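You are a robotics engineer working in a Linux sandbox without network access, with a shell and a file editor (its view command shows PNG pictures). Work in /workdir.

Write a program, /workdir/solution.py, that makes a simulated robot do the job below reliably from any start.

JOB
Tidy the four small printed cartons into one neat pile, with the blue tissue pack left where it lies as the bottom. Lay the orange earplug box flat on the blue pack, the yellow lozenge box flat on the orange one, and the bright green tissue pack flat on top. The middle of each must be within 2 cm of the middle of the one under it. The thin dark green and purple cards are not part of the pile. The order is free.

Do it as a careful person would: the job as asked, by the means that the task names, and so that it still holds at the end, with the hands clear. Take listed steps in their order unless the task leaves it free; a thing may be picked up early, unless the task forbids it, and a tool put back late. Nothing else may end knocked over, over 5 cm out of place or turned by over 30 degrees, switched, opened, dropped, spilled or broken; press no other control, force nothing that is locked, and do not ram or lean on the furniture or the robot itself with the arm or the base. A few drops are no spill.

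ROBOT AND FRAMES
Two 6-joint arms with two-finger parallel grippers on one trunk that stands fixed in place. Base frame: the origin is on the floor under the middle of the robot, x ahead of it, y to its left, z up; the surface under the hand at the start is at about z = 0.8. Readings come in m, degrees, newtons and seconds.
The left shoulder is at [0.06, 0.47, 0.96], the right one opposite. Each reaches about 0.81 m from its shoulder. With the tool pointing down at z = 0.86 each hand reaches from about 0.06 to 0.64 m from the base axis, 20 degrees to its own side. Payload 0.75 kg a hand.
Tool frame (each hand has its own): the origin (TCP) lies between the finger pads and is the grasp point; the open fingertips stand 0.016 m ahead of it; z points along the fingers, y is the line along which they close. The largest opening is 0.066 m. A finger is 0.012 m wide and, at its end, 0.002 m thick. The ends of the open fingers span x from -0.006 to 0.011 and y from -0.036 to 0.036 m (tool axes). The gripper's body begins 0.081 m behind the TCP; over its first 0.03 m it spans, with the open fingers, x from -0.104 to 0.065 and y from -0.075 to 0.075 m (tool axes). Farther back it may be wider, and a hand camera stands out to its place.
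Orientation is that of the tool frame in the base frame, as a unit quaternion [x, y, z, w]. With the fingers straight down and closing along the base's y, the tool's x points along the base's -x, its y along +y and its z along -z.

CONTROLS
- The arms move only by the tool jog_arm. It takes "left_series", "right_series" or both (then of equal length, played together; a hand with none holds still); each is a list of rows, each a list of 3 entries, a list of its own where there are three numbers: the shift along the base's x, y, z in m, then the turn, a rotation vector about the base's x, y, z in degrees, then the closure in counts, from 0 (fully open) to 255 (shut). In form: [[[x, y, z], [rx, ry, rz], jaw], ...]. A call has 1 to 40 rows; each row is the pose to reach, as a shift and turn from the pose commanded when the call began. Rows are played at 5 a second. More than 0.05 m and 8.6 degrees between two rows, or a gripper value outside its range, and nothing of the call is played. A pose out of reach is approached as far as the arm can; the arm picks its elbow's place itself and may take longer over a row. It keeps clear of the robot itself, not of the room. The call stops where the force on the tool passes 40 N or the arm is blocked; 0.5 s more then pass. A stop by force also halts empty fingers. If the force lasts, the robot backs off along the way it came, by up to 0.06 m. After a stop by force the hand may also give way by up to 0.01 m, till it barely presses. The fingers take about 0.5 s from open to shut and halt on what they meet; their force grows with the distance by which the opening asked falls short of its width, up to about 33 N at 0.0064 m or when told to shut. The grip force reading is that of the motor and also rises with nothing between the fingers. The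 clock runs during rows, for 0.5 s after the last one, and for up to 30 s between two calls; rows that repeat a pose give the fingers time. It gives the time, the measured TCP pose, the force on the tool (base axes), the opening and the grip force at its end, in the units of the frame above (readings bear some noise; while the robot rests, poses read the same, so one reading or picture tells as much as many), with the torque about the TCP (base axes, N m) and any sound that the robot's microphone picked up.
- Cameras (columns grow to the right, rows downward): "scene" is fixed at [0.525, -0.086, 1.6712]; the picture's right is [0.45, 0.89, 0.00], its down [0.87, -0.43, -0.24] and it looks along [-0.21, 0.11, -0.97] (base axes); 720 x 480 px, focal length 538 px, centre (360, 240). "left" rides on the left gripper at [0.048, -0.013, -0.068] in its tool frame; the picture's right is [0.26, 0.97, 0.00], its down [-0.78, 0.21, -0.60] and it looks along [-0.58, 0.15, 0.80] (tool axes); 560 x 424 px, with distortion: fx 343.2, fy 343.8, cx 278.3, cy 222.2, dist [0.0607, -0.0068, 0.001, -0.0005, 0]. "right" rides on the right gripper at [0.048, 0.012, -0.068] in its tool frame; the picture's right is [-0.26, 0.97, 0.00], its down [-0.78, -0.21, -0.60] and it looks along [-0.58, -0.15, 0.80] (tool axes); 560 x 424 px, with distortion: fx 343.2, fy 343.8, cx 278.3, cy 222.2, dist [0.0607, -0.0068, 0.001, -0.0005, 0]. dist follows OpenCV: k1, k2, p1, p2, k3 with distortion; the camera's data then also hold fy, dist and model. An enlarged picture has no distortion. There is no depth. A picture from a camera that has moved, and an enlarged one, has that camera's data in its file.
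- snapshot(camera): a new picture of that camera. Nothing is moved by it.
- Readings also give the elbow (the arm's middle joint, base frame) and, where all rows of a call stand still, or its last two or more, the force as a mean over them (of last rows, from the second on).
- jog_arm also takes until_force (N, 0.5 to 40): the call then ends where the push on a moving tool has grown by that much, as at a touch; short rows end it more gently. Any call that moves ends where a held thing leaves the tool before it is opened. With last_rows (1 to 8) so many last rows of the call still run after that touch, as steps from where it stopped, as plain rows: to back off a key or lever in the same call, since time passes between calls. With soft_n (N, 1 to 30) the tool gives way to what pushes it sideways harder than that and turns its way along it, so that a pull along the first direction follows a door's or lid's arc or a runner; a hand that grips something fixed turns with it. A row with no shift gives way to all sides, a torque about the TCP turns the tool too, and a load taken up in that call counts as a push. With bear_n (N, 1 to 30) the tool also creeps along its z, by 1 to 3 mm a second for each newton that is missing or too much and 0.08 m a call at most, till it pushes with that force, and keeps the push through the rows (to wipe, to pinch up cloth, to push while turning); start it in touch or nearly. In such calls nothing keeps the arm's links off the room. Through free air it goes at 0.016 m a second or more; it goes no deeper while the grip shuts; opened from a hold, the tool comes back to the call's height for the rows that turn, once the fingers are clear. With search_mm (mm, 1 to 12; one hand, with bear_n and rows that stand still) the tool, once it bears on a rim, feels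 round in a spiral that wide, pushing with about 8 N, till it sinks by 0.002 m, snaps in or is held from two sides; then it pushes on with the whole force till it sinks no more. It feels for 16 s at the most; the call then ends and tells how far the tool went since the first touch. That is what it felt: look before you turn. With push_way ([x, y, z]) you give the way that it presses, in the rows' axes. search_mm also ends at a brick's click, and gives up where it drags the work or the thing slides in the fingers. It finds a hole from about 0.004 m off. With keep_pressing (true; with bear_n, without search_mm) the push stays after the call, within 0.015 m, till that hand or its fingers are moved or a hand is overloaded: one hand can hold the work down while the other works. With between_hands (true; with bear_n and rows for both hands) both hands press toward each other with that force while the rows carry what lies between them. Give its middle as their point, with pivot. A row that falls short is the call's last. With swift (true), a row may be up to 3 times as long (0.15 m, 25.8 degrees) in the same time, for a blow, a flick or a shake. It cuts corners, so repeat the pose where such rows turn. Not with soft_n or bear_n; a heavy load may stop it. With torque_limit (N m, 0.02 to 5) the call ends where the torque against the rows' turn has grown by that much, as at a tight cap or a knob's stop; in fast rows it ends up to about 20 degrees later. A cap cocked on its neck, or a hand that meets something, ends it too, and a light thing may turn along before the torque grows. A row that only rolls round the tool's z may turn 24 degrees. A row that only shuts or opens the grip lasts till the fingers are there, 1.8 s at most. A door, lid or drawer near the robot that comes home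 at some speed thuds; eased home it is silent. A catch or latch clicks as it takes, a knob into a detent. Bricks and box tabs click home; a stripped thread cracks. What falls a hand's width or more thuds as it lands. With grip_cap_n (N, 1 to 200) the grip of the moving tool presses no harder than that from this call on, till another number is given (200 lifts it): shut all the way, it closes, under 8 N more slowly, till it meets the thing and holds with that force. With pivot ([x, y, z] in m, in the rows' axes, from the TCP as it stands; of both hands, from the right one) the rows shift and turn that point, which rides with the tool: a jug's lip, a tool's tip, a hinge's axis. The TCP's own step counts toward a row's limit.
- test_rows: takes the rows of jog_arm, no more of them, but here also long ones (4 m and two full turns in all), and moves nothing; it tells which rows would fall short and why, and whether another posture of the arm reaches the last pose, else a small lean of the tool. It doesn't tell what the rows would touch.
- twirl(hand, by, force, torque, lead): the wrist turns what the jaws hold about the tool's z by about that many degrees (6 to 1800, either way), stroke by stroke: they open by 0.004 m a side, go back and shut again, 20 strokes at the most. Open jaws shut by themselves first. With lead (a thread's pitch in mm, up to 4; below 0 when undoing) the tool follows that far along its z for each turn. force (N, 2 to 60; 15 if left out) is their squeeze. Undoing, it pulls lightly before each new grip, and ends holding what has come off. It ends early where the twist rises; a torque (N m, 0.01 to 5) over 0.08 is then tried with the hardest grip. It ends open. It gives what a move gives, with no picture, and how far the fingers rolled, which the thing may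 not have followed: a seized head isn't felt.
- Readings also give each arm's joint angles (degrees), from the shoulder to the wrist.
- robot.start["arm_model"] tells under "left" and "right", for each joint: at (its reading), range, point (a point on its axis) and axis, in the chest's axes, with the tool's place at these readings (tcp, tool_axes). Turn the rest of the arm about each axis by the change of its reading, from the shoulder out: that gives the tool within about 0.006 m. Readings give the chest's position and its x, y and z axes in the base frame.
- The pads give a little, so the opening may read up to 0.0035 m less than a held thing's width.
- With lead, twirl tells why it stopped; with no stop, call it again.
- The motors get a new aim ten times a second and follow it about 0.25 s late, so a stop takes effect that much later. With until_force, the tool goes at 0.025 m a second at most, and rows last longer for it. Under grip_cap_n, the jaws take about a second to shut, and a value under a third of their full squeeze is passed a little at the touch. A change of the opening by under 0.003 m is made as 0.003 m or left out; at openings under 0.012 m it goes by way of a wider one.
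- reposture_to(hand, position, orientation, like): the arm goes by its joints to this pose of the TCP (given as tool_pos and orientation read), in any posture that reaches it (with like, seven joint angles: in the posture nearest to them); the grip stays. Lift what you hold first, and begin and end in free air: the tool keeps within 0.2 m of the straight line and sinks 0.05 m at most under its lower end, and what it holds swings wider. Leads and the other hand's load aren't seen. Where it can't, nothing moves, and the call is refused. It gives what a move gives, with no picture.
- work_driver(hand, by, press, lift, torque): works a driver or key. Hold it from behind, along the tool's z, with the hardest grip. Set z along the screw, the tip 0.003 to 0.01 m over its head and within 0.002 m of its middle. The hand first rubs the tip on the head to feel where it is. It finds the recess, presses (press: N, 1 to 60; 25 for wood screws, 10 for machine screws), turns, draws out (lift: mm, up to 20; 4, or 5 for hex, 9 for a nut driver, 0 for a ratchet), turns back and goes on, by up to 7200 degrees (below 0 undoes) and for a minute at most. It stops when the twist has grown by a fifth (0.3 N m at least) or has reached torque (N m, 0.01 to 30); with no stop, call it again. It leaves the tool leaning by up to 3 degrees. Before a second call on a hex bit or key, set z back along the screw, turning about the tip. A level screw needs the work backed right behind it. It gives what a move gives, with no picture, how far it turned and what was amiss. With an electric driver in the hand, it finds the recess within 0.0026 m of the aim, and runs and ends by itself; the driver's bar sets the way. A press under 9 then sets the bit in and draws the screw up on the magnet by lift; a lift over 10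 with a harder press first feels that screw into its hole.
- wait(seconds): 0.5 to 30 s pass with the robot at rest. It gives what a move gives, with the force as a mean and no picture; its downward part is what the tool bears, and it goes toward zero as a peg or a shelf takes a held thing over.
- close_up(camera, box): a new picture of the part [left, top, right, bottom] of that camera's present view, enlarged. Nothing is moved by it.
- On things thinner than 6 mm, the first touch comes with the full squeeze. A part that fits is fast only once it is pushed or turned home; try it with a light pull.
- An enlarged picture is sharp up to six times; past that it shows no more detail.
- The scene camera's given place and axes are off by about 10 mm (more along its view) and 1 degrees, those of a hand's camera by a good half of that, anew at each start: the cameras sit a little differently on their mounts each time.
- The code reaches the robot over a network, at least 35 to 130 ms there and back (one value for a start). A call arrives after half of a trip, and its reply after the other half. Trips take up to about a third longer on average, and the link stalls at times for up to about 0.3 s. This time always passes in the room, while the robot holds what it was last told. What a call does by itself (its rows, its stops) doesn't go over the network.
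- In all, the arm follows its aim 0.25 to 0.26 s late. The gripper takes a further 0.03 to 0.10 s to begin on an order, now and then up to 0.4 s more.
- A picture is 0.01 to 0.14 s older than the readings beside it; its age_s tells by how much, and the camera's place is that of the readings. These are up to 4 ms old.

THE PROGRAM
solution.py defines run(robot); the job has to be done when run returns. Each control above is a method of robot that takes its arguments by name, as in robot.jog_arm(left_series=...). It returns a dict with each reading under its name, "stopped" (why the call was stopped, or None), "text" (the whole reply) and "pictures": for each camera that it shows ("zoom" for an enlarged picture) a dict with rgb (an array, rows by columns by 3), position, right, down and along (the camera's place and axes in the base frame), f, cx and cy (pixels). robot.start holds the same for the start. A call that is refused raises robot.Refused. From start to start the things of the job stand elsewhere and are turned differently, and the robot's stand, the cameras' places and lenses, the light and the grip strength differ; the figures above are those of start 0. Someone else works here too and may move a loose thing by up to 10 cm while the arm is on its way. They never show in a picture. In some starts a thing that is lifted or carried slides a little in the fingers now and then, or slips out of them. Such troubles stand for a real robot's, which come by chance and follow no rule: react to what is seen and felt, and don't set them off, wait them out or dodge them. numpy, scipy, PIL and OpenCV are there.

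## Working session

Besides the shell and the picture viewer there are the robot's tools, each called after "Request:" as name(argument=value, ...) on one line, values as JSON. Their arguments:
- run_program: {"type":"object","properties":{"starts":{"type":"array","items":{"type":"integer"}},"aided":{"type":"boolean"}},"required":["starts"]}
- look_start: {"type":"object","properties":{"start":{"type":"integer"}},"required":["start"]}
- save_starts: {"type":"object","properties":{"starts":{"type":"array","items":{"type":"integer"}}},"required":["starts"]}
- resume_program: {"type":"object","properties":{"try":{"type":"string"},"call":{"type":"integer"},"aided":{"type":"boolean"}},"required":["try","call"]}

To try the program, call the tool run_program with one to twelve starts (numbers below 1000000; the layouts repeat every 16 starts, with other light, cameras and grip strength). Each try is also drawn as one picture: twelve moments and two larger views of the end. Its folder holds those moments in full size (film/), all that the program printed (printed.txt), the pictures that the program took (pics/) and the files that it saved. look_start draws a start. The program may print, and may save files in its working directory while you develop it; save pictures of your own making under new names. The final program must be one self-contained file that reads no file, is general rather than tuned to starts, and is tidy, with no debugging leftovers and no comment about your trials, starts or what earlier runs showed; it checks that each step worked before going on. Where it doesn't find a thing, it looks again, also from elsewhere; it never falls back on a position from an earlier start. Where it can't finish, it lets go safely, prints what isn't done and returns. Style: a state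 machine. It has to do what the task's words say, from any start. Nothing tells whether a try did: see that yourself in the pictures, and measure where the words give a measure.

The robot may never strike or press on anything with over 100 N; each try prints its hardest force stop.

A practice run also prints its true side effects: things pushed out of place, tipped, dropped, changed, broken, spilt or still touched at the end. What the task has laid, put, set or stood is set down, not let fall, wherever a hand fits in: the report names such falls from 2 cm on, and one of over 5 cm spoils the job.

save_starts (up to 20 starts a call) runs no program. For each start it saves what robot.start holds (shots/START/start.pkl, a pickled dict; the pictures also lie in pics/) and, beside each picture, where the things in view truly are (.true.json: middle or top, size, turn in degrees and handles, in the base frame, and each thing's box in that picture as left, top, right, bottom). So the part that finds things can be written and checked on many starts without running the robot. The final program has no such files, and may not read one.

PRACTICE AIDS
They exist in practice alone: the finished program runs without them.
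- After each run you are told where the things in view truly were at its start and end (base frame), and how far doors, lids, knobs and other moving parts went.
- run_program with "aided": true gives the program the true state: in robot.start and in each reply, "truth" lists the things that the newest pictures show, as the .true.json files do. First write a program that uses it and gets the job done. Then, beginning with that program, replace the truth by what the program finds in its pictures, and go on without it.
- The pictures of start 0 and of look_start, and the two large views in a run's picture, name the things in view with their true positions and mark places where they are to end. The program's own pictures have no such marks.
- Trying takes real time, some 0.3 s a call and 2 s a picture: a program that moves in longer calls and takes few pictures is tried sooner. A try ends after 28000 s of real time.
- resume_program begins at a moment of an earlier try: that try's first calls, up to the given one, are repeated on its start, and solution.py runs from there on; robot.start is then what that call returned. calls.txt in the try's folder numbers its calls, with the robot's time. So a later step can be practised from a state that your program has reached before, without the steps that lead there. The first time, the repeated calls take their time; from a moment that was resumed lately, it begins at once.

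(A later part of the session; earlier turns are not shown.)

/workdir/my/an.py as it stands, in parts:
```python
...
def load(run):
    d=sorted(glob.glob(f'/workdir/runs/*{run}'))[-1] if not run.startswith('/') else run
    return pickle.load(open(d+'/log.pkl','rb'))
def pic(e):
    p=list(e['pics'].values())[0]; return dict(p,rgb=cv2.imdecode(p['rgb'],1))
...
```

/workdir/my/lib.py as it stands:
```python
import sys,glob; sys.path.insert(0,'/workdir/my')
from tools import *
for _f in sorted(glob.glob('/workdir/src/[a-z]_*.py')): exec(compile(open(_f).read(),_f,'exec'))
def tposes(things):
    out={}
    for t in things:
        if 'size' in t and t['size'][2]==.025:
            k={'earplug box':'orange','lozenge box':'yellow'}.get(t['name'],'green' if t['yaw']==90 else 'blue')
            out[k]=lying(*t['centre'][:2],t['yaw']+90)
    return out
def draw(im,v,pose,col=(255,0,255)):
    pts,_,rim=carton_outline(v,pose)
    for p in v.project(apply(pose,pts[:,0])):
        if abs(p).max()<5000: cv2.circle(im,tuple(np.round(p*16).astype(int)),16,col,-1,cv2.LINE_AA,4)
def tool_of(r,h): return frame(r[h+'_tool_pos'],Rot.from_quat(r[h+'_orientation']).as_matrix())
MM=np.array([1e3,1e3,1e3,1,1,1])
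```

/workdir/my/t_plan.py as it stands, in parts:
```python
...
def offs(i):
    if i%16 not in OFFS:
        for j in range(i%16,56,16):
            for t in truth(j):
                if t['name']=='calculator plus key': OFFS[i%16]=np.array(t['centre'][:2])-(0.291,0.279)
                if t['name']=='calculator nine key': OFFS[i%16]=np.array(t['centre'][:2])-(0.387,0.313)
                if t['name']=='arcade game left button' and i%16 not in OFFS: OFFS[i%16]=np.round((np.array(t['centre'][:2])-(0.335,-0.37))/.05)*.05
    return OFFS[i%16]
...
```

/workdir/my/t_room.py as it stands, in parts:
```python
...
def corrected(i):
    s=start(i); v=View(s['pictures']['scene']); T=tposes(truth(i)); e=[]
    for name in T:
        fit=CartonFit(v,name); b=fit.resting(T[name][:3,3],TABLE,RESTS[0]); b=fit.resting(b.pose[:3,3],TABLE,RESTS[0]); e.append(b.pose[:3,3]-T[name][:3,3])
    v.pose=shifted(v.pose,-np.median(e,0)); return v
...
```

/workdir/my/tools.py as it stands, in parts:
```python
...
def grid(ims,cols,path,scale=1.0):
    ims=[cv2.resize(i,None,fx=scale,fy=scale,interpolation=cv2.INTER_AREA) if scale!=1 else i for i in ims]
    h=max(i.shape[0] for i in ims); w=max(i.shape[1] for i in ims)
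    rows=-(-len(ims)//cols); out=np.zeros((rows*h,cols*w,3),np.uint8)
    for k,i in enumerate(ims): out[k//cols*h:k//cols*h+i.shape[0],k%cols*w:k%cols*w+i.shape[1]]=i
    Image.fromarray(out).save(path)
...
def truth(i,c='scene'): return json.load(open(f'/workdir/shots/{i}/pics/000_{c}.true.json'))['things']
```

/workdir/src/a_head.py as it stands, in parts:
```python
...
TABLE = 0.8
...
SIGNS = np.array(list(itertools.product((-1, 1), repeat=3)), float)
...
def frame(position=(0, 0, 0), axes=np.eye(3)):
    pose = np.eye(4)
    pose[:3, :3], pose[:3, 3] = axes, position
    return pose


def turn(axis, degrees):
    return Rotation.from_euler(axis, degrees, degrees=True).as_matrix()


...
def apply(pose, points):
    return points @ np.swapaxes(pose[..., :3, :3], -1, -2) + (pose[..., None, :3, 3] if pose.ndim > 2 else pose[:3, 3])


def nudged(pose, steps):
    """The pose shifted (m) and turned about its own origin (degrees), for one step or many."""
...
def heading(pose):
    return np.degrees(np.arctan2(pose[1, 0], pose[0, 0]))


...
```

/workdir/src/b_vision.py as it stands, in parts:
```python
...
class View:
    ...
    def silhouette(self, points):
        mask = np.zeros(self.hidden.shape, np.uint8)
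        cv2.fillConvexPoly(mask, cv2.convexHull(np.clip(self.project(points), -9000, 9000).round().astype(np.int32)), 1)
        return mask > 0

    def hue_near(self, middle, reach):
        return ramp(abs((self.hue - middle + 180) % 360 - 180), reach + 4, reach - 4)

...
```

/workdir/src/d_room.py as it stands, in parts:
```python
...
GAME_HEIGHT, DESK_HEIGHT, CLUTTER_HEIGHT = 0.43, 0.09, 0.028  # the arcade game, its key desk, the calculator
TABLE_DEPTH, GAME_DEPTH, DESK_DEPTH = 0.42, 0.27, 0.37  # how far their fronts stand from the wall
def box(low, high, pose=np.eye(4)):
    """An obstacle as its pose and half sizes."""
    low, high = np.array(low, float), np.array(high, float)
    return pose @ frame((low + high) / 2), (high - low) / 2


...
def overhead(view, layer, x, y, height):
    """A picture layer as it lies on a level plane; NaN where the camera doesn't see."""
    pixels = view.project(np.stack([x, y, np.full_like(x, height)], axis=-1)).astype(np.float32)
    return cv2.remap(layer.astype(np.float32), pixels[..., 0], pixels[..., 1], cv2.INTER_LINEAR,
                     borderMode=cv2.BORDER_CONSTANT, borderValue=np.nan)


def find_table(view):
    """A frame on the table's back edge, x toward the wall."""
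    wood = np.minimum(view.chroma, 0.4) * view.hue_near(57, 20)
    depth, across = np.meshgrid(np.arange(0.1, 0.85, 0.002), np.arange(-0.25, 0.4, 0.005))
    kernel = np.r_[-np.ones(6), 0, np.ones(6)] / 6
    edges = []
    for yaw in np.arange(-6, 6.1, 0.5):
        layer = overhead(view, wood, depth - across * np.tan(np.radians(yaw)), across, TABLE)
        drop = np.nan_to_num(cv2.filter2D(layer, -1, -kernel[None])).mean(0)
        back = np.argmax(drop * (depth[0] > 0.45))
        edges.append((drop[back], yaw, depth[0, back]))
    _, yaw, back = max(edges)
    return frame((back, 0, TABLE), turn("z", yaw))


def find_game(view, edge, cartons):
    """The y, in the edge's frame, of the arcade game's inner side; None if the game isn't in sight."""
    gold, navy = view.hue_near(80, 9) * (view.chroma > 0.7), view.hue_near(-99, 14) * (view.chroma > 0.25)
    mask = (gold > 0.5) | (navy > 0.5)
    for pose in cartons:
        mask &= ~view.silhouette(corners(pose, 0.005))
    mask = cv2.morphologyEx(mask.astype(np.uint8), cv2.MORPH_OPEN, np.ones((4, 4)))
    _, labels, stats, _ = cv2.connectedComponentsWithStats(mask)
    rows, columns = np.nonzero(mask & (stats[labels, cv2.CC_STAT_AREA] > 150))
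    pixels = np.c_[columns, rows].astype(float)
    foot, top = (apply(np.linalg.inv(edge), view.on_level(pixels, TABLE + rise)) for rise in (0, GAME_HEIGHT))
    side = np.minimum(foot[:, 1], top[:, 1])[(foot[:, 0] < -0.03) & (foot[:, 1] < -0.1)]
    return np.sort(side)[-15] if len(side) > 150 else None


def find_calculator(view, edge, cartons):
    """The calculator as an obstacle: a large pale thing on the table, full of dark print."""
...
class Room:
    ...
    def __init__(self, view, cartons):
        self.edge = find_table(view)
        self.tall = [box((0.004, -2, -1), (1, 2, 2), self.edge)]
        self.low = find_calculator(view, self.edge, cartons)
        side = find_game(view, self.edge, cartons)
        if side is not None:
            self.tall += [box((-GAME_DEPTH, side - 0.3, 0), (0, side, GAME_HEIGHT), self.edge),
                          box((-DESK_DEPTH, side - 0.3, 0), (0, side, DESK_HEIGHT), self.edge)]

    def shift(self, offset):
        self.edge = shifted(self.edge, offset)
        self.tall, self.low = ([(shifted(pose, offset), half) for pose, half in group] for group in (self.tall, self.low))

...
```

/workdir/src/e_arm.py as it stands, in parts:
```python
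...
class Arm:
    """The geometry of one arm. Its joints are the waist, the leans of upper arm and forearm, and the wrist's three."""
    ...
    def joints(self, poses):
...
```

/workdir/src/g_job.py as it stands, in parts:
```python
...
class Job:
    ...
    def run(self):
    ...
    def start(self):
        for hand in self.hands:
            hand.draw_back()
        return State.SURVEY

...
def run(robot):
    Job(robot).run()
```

View /workdir/my/a.png

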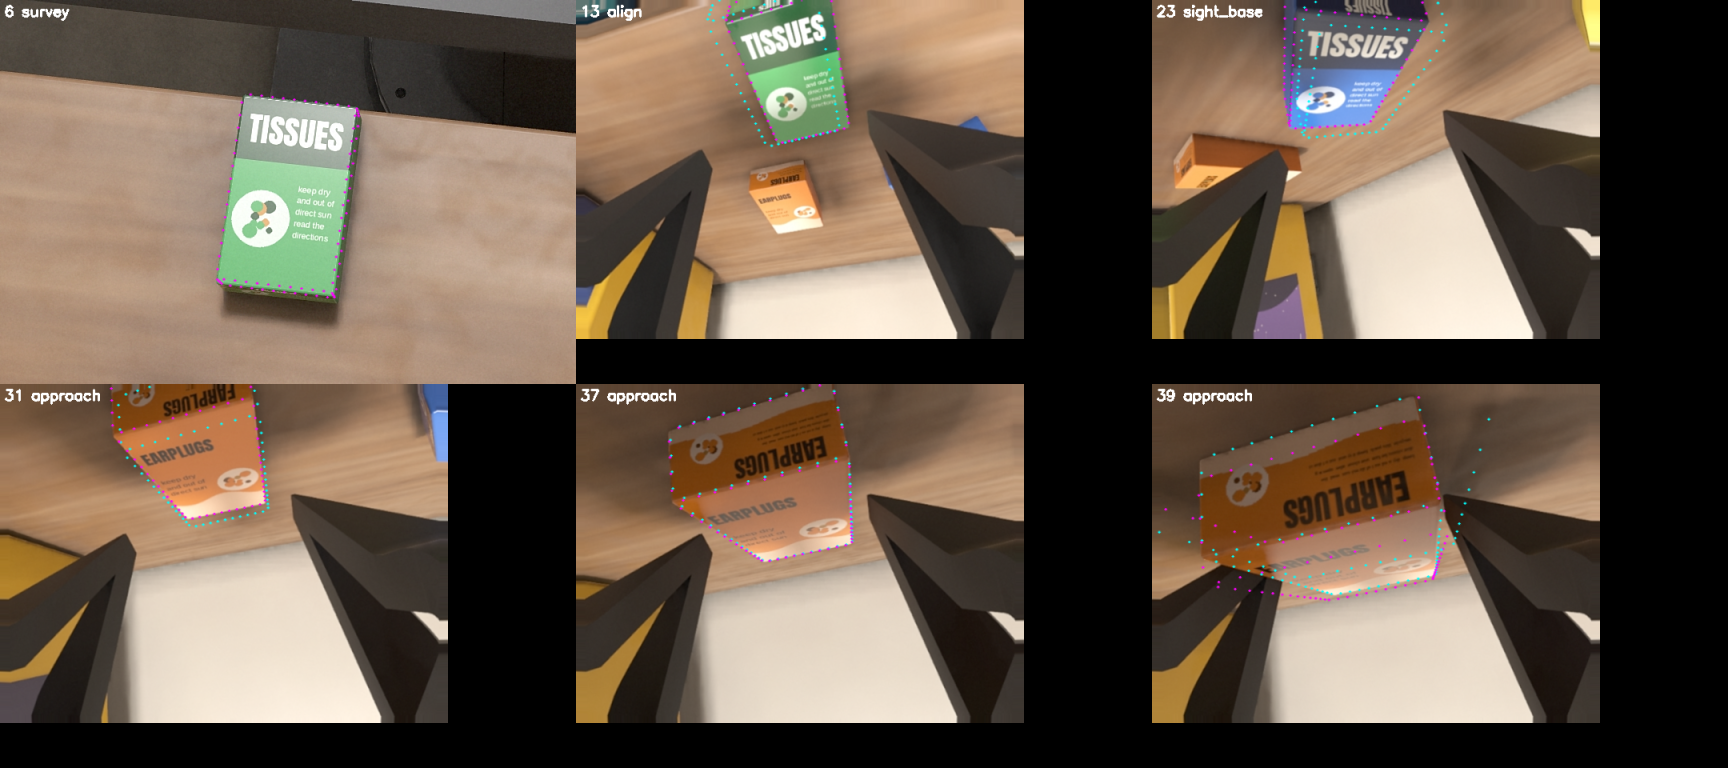

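```bash
cd /workdir/my; cat > t_fric2.py <<'E'
from an import *
def series(run,h):
    L=load(run); i=int(run.split('start')[1]); s=start(i) if i<56 else None
    arm=Arm(np.array([.06,.47 if h=='left' else -.47,.96])); cmd=tool_of(s,h); prev=arm.joints(cmd[None])[0]; out=[]
    for e in L:
        if e['kind']=='call' and e['name']=='jog_arm' and h+'_series' in e['args']:
            rows=np.array([r[0]+r[1] for r in e['args'][h+'_series']]); path=nudged(cmd,rows); qc0=arm.joints(cmd[None])[0]; cmd=path[-1]
            qc=arm.joints(path); qm=arm.joints(tool_of(e['reply'],h)[None])[0]
            out.append((e['n'],len(rows),qc[-1]-qc0,qc[-1]-(qc[-2] if len(qc)>1 else qc0),qm-prev,qc[-1]-qm,qm,e['reply'][h+'_wrist_force'])); prev=qm
    return out
if __name__=='__main__':
  np.set_printoptions(precision=2,suppress=True,linewidth=200,sign=' ',floatmode='fixed')
  for n,k,dc,last,dm,e,qm,F in series('start6','right')[:42]: print(f'{n:3d} {k:2d}','dc',dc[[0,1,2,4]],'last',last[[1,2]],'dm',dm[[0,1,2,4]],'e',e,'q',qm[1:3].round())
E
python t_fric2.py; python - <<'E'
from an import *
L=load('start6'); r=[e for e in L if e['kind']=='state' and e['state']=='plan'][0]['room']
print(r['edge'][:3,3],heading(r['edge'])); print([(p[:3,3],h) for p,h in r['tall']+r['low']])
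E
```

```text
  3  5 dc [ 16.77 -13.91  16.65  -3.44] last [-2.03  2.32] dm [ 16.74 -12.90  15.92  -2.91] e [ 0.03 -1.01  0.73  0.28 -0.53  0.12] q [  7.00  77.00]
  4 18 dc [ 38.78 -17.71  45.45 -27.21] last [ 0.56  1.56] dm [ 37.82 -19.24  45.34 -26.32] e [ 0.99  0.52  0.84 -0.94 -1.42  0.68] q [-12.00 122.00]
 10 19 dc [-35.64  37.95 -29.77 -10.49] last [ 3.12 -3.78] dm [-34.23  37.09 -27.44 -12.25] e [-0.42  1.38 -1.49  0.16  0.35  0.11] q [ 25.00  95.00]
 11  1 dc [-0.40 -1.92 -0.51 -0.58] last [-1.92 -0.51] dm [-0.38  0.05 -0.58 -0.24] e [-0.43 -0.60 -1.43  0.55  0.01 -0.46] q [ 25.00  94.00]
 12  1 dc [-0.03 -1.28  0.10  0.01] last [-1.28  0.10] dm [-0.11 -0.95 -0.25 -0.05] e [-0.35 -0.93 -1.08  0.53  0.07 -0.33] q [ 24.00  94.00]
 14 19 dc [ 33.68 -34.82  28.57  13.15] last [-0.67  0.02] dm [ 32.56 -35.82  26.76  14.13] e [ 0.77  0.07  0.74 -0.85 -0.91  0.32] q [-12.00 121.00]
 15  1 dc [ 3.27  1.42  2.33 -3.76] last [ 1.42  2.33] dm [ 3.13 -0.02  2.31 -3.08] e [ 0.91  1.51  0.76 -1.37 -1.59  1.37] q [-12.00 123.00]
 21 26 dc [-36.32  80.67 -96.26  22.33] last [  9.09 -16.43] dm [-34.88  79.96 -90.70  18.69] e [-0.53  2.22 -4.80  0.55  2.05 -1.18] q [ 68.00  32.00]
 22  1 dc [ 0.07 -1.71 -0.89  0.27] last [-1.71 -0.89] dm [-0.02  0.13 -2.15  1.02] e [-0.43  0.38 -3.54  0.71  1.30 -0.79] q [ 68.00  30.00]
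 24  1 dc [-0.07 -4.05 10.29 -6.25] last [-4.05 10.29] dm [-0.03 -1.86  7.79 -4.77] e [-0.47 -1.82 -1.04  0.55 -0.18 -0.32] q [ 67.00  38.00]
 25  1 dc [ 0.00 -1.10  1.04 -0.82] last [-1.10  1.04] dm [-0.03 -1.23  1.37 -1.16] e [-0.44 -1.69 -1.36  0.55  0.16 -0.41] q [ 65.00  39.00]
 27  8 dc [ -9.70 -36.28  61.54 -39.21] last [-4.11  6.14] dm [ -9.93 -37.31  60.92 -39.20] e [-0.22 -0.66 -0.74  0.25  0.16  0.02] q [  28.00  100.00]
 28  1 dc [ 1.04  2.85  1.29 -0.05] last [ 2.85  1.29] dm [ 0.69  0.81  1.34 -0.10] e [ 0.14  1.38 -0.79  0.37  0.20 -0.35] q [  29.00  101.00]
 29  1 dc [ 0.25  1.52 -0.75  0.26] last [ 1.52 -0.75] dm [ 0.34  1.52  0.14 -0.10] e [ 0.04  1.39 -1.68  0.79  0.57 -0.80] q [  30.00  102.00]
 30  1 dc [-0.37 -1.60 -0.52  0.46] last [-1.60 -0.52] dm [-0.11  0.01 -0.49  0.47] e [-0.22 -0.23 -1.71  0.74  0.55 -0.46] q [  30.00  101.00]
 32  2 dc [-0.31  2.55  3.18 -3.84] last [ 0.78  1.39] dm [-0.13  1.16  2.34 -3.16] e [-0.40  1.17 -0.87  0.81 -0.13 -0.72] q [  32.00  103.00]
 33  1 dc [-0.09  0.46 -0.37 -0.17] last [ 0.46 -0.37] dm [-0.14  0.41  0.26 -0.27] e [-0.35  1.21 -1.50  1.26 -0.03 -1.29] q [  32.00  104.00]
 34  1 dc [ 0.10  0.05 -0.84  0.24] last [ 0.05 -0.84] dm [-0.07  0.08 -0.57 -0.12] e [-0.18  1.18 -1.77  1.13  0.33 -0.90] q [  32.00  103.00]
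 36  2 dc [-1.86  2.85 -0.95 -2.15] last [ 1.44 -0.51] dm [-1.74  2.67 -0.83 -1.80] e [-0.29  1.37 -1.89  0.92 -0.02 -0.70] q [  35.00  102.00]
 38  3 dc [-2.22  3.78 -2.03 -2.39] last [ 1.27 -0.72] dm [-2.24  4.01 -2.00 -2.47] e [-0.28  1.14 -1.92  1.36  0.06 -1.30] q [  39.00  100.00]
 40  3 dc [ 0.00  0.00  0.00  0.00] last [ 0.00  0.00] dm [-0.06  0.04 -0.07 -0.12] e [-0.22  1.10 -1.85  1.41  0.19 -1.31] q [  39.00  100.00]
 41  5 dc [ 4.31 -9.08  4.20  4.80] last [-1.47  0.56] dm [ 4.02 -7.08  2.97  4.68] e [ 0.08 -0.90 -0.63  0.91  0.31 -0.75] q [  32.00  103.00]
 42  1 dc [-0.00 -1.53 -1.03  1.08] last [-1.53 -1.03] dm [ 0.18 -1.65  0.08  0.56] e [-0.10 -0.77 -1.74  1.25  0.83 -0.78] q [  30.00  103.00]
 43 21 dc [ 42.24 -39.56  19.36  28.56] last [ 1.44  4.38] dm [ 41.28 -41.70  16.78  30.85] e [ 0.86  1.37  0.84 -0.88 -1.46  0.67] q [-12.00 120.00]
 44  1 dc [ 2.99  0.43  3.02 -3.56] last [ 0.43  3.02] dm [ 3.10  0.39  3.20 -3.66] e [ 0.75  1.41  0.66 -0.87 -1.37  0.72] q [-11.00 123.00]
 50 26 dc [-36.30  78.91 -94.68  21.86] last [  8.72 -15.71] dm [-35.09  78.57 -90.09  18.93] e [-0.45  1.75 -3.92  0.61  1.56 -0.57] q [ 67.00  33.00]
 51  1 dc [ 0.04  0.47 -1.96  0.74] last [ 0.47 -1.96] dm [-0.04  1.16 -3.34  1.55] e [-0.38  1.07 -2.54  0.50  0.76 -0.44] q [ 68.00  30.00]
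 53  1 dc [-0.04 -4.47 10.06 -6.16] last [-4.47 10.06] dm [ 0.02 -1.70  8.94 -5.59] e [-0.45 -1.70 -1.42  0.70  0.19 -0.41] q [ 67.00  39.00]
 54  1 dc [-0.04 -1.55 -0.68  0.26] last [-1.55 -0.68] dm [-0.06 -1.86  0.63 -0.30] e [-0.42 -1.40 -2.73  0.84  0.75 -0.75] q [ 65.00  39.00]
 56  8 dc [ -9.70 -36.28  62.39 -39.73] last [-4.05  6.13] dm [ -9.68 -36.62  59.97 -38.70] e [-0.45 -1.05 -0.31  0.44 -0.28 -0.62] q [ 28.00  99.00]
 57  1 dc [ 0.76  2.63  2.04 -0.74] last [ 2.63  2.04] dm [ 0.22  0.23  2.57 -1.30] e [ 0.09  1.35 -0.85  0.62  0.28 -0.35] q [  28.00  102.00]
 58  1 dc [ 0.43  1.89 -1.25  0.96] last [ 1.89 -1.25] dm [ 0.44  1.93 -0.43  0.68] e [ 0.09  1.32 -1.67  0.56  0.56 -0.41] q [  30.00  102.00]
 59  1 dc [-0.17 -1.63 -0.45 -0.12] last [-1.63 -0.45] dm [ 0.02  0.04 -0.25  0.09] e [-0.10 -0.35 -1.87  0.96  0.36 -0.76] q [  30.00  101.00]
 61  2 dc [-0.43  2.53  2.94 -3.29] last [ 0.77  1.27] dm [-0.18  0.99  1.99 -2.91] e [-0.35  1.19 -0.92  0.93 -0.03 -0.61] q [  31.00  103.00]
 62  1 dc [-0.07  0.64 -0.01 -0.09] last [ 0.64 -0.01] dm [-0.23  0.51  0.08 -0.37] e [-0.19  1.32 -1.01  0.98  0.26 -0.79] q [  32.00  103.00]
 64  2 dc [-1.69  3.06 -2.06 -1.81] last [ 1.54 -0.91] dm [-1.57  2.98 -1.21 -1.73] e [-0.31  1.41 -1.87  1.09  0.18 -0.92] q [  35.00  102.00]
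 66  3 dc [-2.38  3.60 -1.98 -2.50] last [ 1.21 -0.70] dm [-2.44  3.73 -1.84 -2.32] e [-0.25  1.28 -2.01  1.50 -0.01 -1.52] q [  39.00  100.00]
 68  3 dc [ 0.00  0.00  0.00  0.00] last [ 0.00  0.00] dm [-0.05  0.02 -0.06 -0.11] e [-0.20  1.26 -1.95  1.54  0.11 -1.53] q [  39.00  100.00]
 69  5 dc [ 4.32 -9.04  4.13  4.85] last [-1.46  0.54] dm [ 4.05 -7.07  3.21  4.20] e [ 0.07 -0.71 -1.03  1.29  0.76 -0.97] q [  32.00  103.00]
 70  1 dc [-0.00 -1.53 -1.03  1.09] last [-1.53 -1.03] dm [ 0.08 -1.59 -0.26  1.06] e [-0.01 -0.65 -1.79  1.00  0.79 -0.86] q [  30.00  103.00]
 71 20 dc [ 42.16 -39.50  18.94  28.35] last [ 1.18 -1.49] dm [ 41.70 -41.62  17.64  29.59] e [ 0.45  1.47 -0.49 -0.84 -0.45  0.21] q [-12.00 121.00]
 72  1 dc [ 2.65  0.25  2.63 -2.78] last [ 0.25  2.63] dm [ 2.55  0.34  1.41 -1.84] e [ 0.55  1.39  0.73 -1.06 -1.40  0.83] q [-11.00 122.00]
[0.45 0.   0.8 ] 6.000000000000001
[(array([0.9492, 0.0525, 1.3   ]), array([0.498, 2.   , 1.5  ])), (array([ 0.3637, -0.4708,  1.015 ]), array([0.135, 0.15 , 0.215])), (array([ 0.314, -0.476,  0.845]), array([0.185, 0.15 , 0.045]))]
```

```bash
cd /workdir/my; python - <<'E'
from an import *
L=load('start6'); c=[e for e in L if e['kind']=='call' and e['name']=='snapshot'][0]
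ims=[pic(c)['rgb']]+[start(i)['pictures']['scene']['rgb'] for i in (25,29,30,48,41,42,43,17)]
grid(ims,3,'a.png',.66)
E
```

```text
(no output)
```

View /workdir/my/a.png

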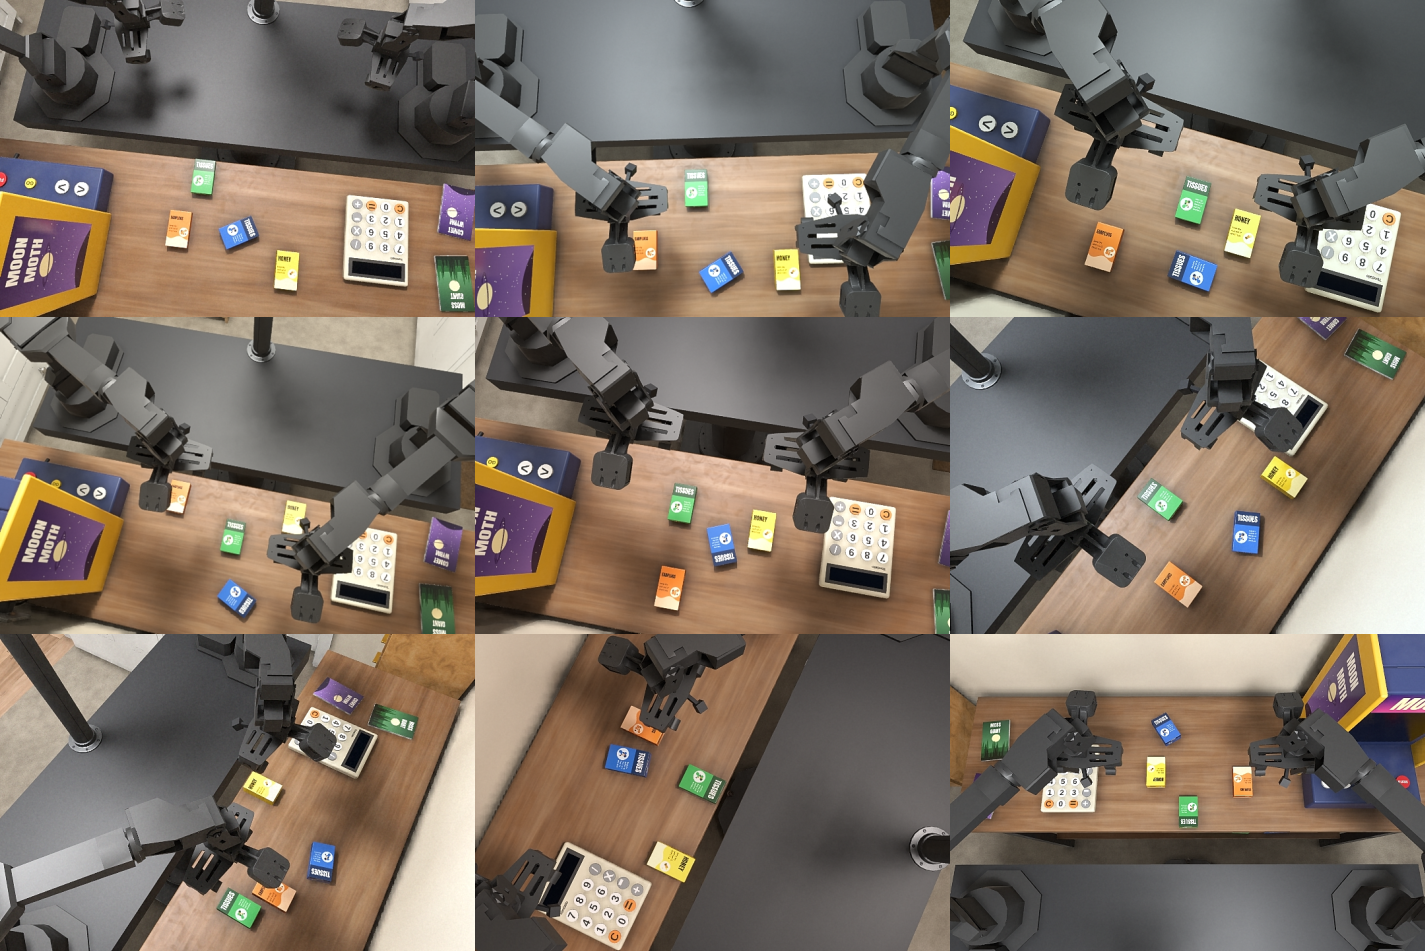

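```bash
cd /workdir; python - <<'E'
p='/workdir/src/d_room.py'; s=open(p).read()
a=s.index('def find_table'); b=s.index('def find_game')
s=s[:a]+'''def find_table(view):
    """A frame on the table's back edge, x toward the wall, from whichever of its long edges are in sight."""
    wood, cell = np.minimum(view.chroma, 0.4) * view.hue_near(57, 20), 0.002
    depth, across = np.meshgrid(np.arange(0.1, 0.85, cell), np.arange(-0.25, 0.4, 0.005))
    kernel, span = np.r_[np.ones(6), 0, -np.ones(6)] / 6, round(TABLE_DEPTH / cell)
    edges = []
    for yaw in np.arange(-4, 4.1, 0.5):
        layer = overhead(view, wood, depth - across * np.tan(np.radians(yaw)), across, TABLE)
        drop = np.nan_to_num(cv2.filter2D(layer, -1, kernel[None])).mean(0)
        rating = drop[span:] - 0.3 * drop[:-span]
        edges.append((rating.max(), yaw, depth[0, span + rating.argmax()]))
    _, yaw, back = max(edges)
    return frame((back, 0, TABLE), turn("z", yaw))


def game_boxes(edge, side):
    return [box((-GAME_DEPTH, side - 0.3, 0), (0, side, GAME_HEIGHT), edge),
            box((-DESK_DEPTH, side - 0.3, 0), (0, side, DESK_HEIGHT), edge)]


'''+s[b:]
s=s.replace('''"""The y, in the edge's frame, of the arcade game's inner side; None if the game isn't in sight."""''','''"""The y, in the edge's frame, of the arcade game's inner side. Unseen, it is taken to stand just out of sight."""''')
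s=s.replace('''    return np.sort(side)[-15] if len(side) > 150 else None
''','''    if len(side) > 150:
        return np.sort(side)[-15]
    side = min([-0.15] + [pose[1, 3] - 0.1 for pose in cartons])
    while side > -0.5 and any(view.silhouette(apply(pose, SIGNS * half)).sum() > 600 for pose, half in game_boxes(edge, side)):
        side -= 0.01
    return side
''')
a=s.index('        self.tall = [box((0.004'); b=s.index('    def shift')
s=s[:a]+'''        self.tall = [box((0.004, -2, -1), (1, 2, 2), self.edge)] + game_boxes(self.edge, find_game(view, self.edge, cartons))
        self.low = find_calculator(view, self.edge, cartons)

'''+s[b:]
open(p,'w').write(s)
E
cat > my/t_room2.py <<'E'
from t_plan import *
from t_room import corrected
out=[]
for i in range(56):
    v=corrected(i); T=list(tposes(truth(i)).values()); dx,dy=offs(i)
    edge=find_table(v); side=find_game(v,edge,T); c=find_calculator(v,edge,T)
    out.append('%d: e%+.0f y%+.1f s%+.0f '%(i,(edge[0,3]-.64-dx)*1e3,heading(edge),(apply(edge,np.array([-.17,side,0]))[1]+.325-dy)*1e3)+''.join('[%.2f %.2f|%.2f %.2f]'%(p[0,3]-dx,p[1,3]-dy,*(2*h[:2])) for p,h in c))
print('\n'.join(out))
E
cd my; python t_room2.py
```

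```text
0: e+0 y-1.5 s+2 [0.38 0.33|0.15 0.20]
1: e-2 y-0.5 s+2 [0.37 0.33|0.20 0.15]
2: e+0 y+0.5 s-3 
3: e-4 y-0.5 s+0 [0.34 0.33|0.15 0.14]
4: e-2 y+1.0 s+8 [0.37 0.30|0.09 0.20]
5: e-2 y+0.0 s+0 [0.37 0.32|0.15 0.20]
6: e-48 y-0.5 s+6 [0.38 0.33|0.15 0.20]
7: e+6 y-1.5 s-1 [0.37 0.30|0.10 0.22]
8: e-2 y-0.5 s+5 [0.37 0.33|0.20 0.15]
9: e+2 y-0.5 s-5 [0.37 0.34|0.15 0.20]
10: e+4 y-0.5 s-6 [0.36 0.34|0.15 0.17]
11: e-4 y-1.0 s+1 [0.37 0.33|0.20 0.15][0.25 -0.16|0.13 0.05]
12: e-2 y+0.5 s+3 [0.37 0.27|0.05 0.20]
13: e-4 y+0.0 s+3 [0.33 0.33|0.15 0.11]
14: e+2 y+0.5 s-5 [0.32 0.33|0.15 0.11]
15: e+0 y-0.5 s+9 [0.37 0.34|0.16 0.20]
16: e-2 y+0.5 s+6 [0.36 0.35|0.13 0.10]
17: e-2 y+1.0 s-34 [0.33 0.33|0.15 0.13]
18: e+0 y+0.5 s+2 [0.37 0.33|0.15 0.20]
19: e-4 y+0.5 s+12 
20: e-4 y-1.0 s-2 [0.42 0.37|0.09 0.11][0.32 0.32|0.12 0.10]
21: e-2 y+0.5 s+17 [0.37 0.32|0.15 0.20]
22: e+2 y+0.0 s-1 
23: e+2 y-1.0 s-1 [0.35 0.35|0.12 0.15][0.45 0.33|0.15 0.05]
24: e+6 y+0.0 s-4 
25: e-52 y-0.5 s+4 [0.33 0.34|0.15 0.10]
26: e+2 y+0.0 s-4 [0.34 0.34|0.15 0.15]
27: e-2 y+0.5 s-1 
28: e-2 y+1.0 s-28 
29: e-56 y+0.5 s+1 [0.37 0.33|0.15 0.20][0.23 -0.11|0.10 0.06]
30: e-6 y+0.5 s+6 [0.37 0.33|0.15 0.20]
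31: e-2 y+0.0 s+6 
32: e-2 y+0.5 s+6 [0.37 0.33|0.20 0.15]
33: e-2 y+0.0 s+8 [0.37 0.33|0.15 0.20]
34: e-2 y+0.5 s+5 
35: e-54 y-0.5 s+3 
36: e-2 y-0.5 s-4 [0.37 0.33|0.20 0.15]
37: e+4 y-0.5 s+1 
38: e-4 y+1.0 s+2 [0.31 0.32|0.13 0.08]
39: e-2 y+0.5 s+6 [0.37 0.33|0.15 0.20]
40: e-2 y+0.5 s-3 [0.37 0.33|0.15 0.20]
41: e+0 y-1.0 s-3 [0.39 0.33|0.15 0.17]
42: e-2 y+0.0 s+20 [0.37 0.32|0.15 0.20]
43: e-6 y-0.5 s+6 [0.37 0.33|0.15 0.20]
44: e-2 y+0.0 s+10 
45: e-2 y-0.5 s-2 [0.31 0.33|0.15 0.07]
46: e-10 y+1.5 s+8 [0.35 0.32|0.15 0.16]
47: e-4 y+1.0 s-3 [0.37 0.34|0.15 0.20]
48: e-6 y+1.0 s+5 [0.37 0.34|0.15 0.21]
49: e+0 y+0.5 s-21 [0.30 0.66|0.07 0.15][0.45 0.33|0.15 0.04]
50: e-4 y+0.0 s-1 [0.32 0.33|0.15 0.10]
51: e-2 y-0.5 s-4 [0.33 0.33|0.16 0.12]
52: e-2 y-0.5 s-0 [0.43 0.37|0.06 0.09][0.32 0.29|0.07 0.09]
53: e-6 y-0.5 s+3 [0.43 0.34|0.13 0.10]
54: e-4 y+1.0 s+7 
55: e-2 y+0.5 s-0 
```

```bash
cd /workdir/my; python - <<'E'
from t_plan import *
from t_room import corrected
ims=[]
for i in (6,25,35,17,28,49):
    view=corrected(i)
    wood, cell = np.minimum(view.chroma, 0.4) * view.hue_near(57, 20), 0.002
    depth, across = np.meshgrid(np.arange(0.1, 0.85, cell), np.arange(-0.45, 0.4, 0.002))
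    layer = overhead(view, wood, depth, across, TABLE)
    rgb=np.dstack([overhead(view, view.rgb[...,k], depth, across, TABLE) for k in range(3)])
    ims+=[np.nan_to_num(rgb).astype(np.uint8),np.dstack([np.nan_to_num(layer*600,nan=60).astype(np.uint8)]*3)]
grid(ims,6,'a.png',.7)
E
```

```text
(no output)
```

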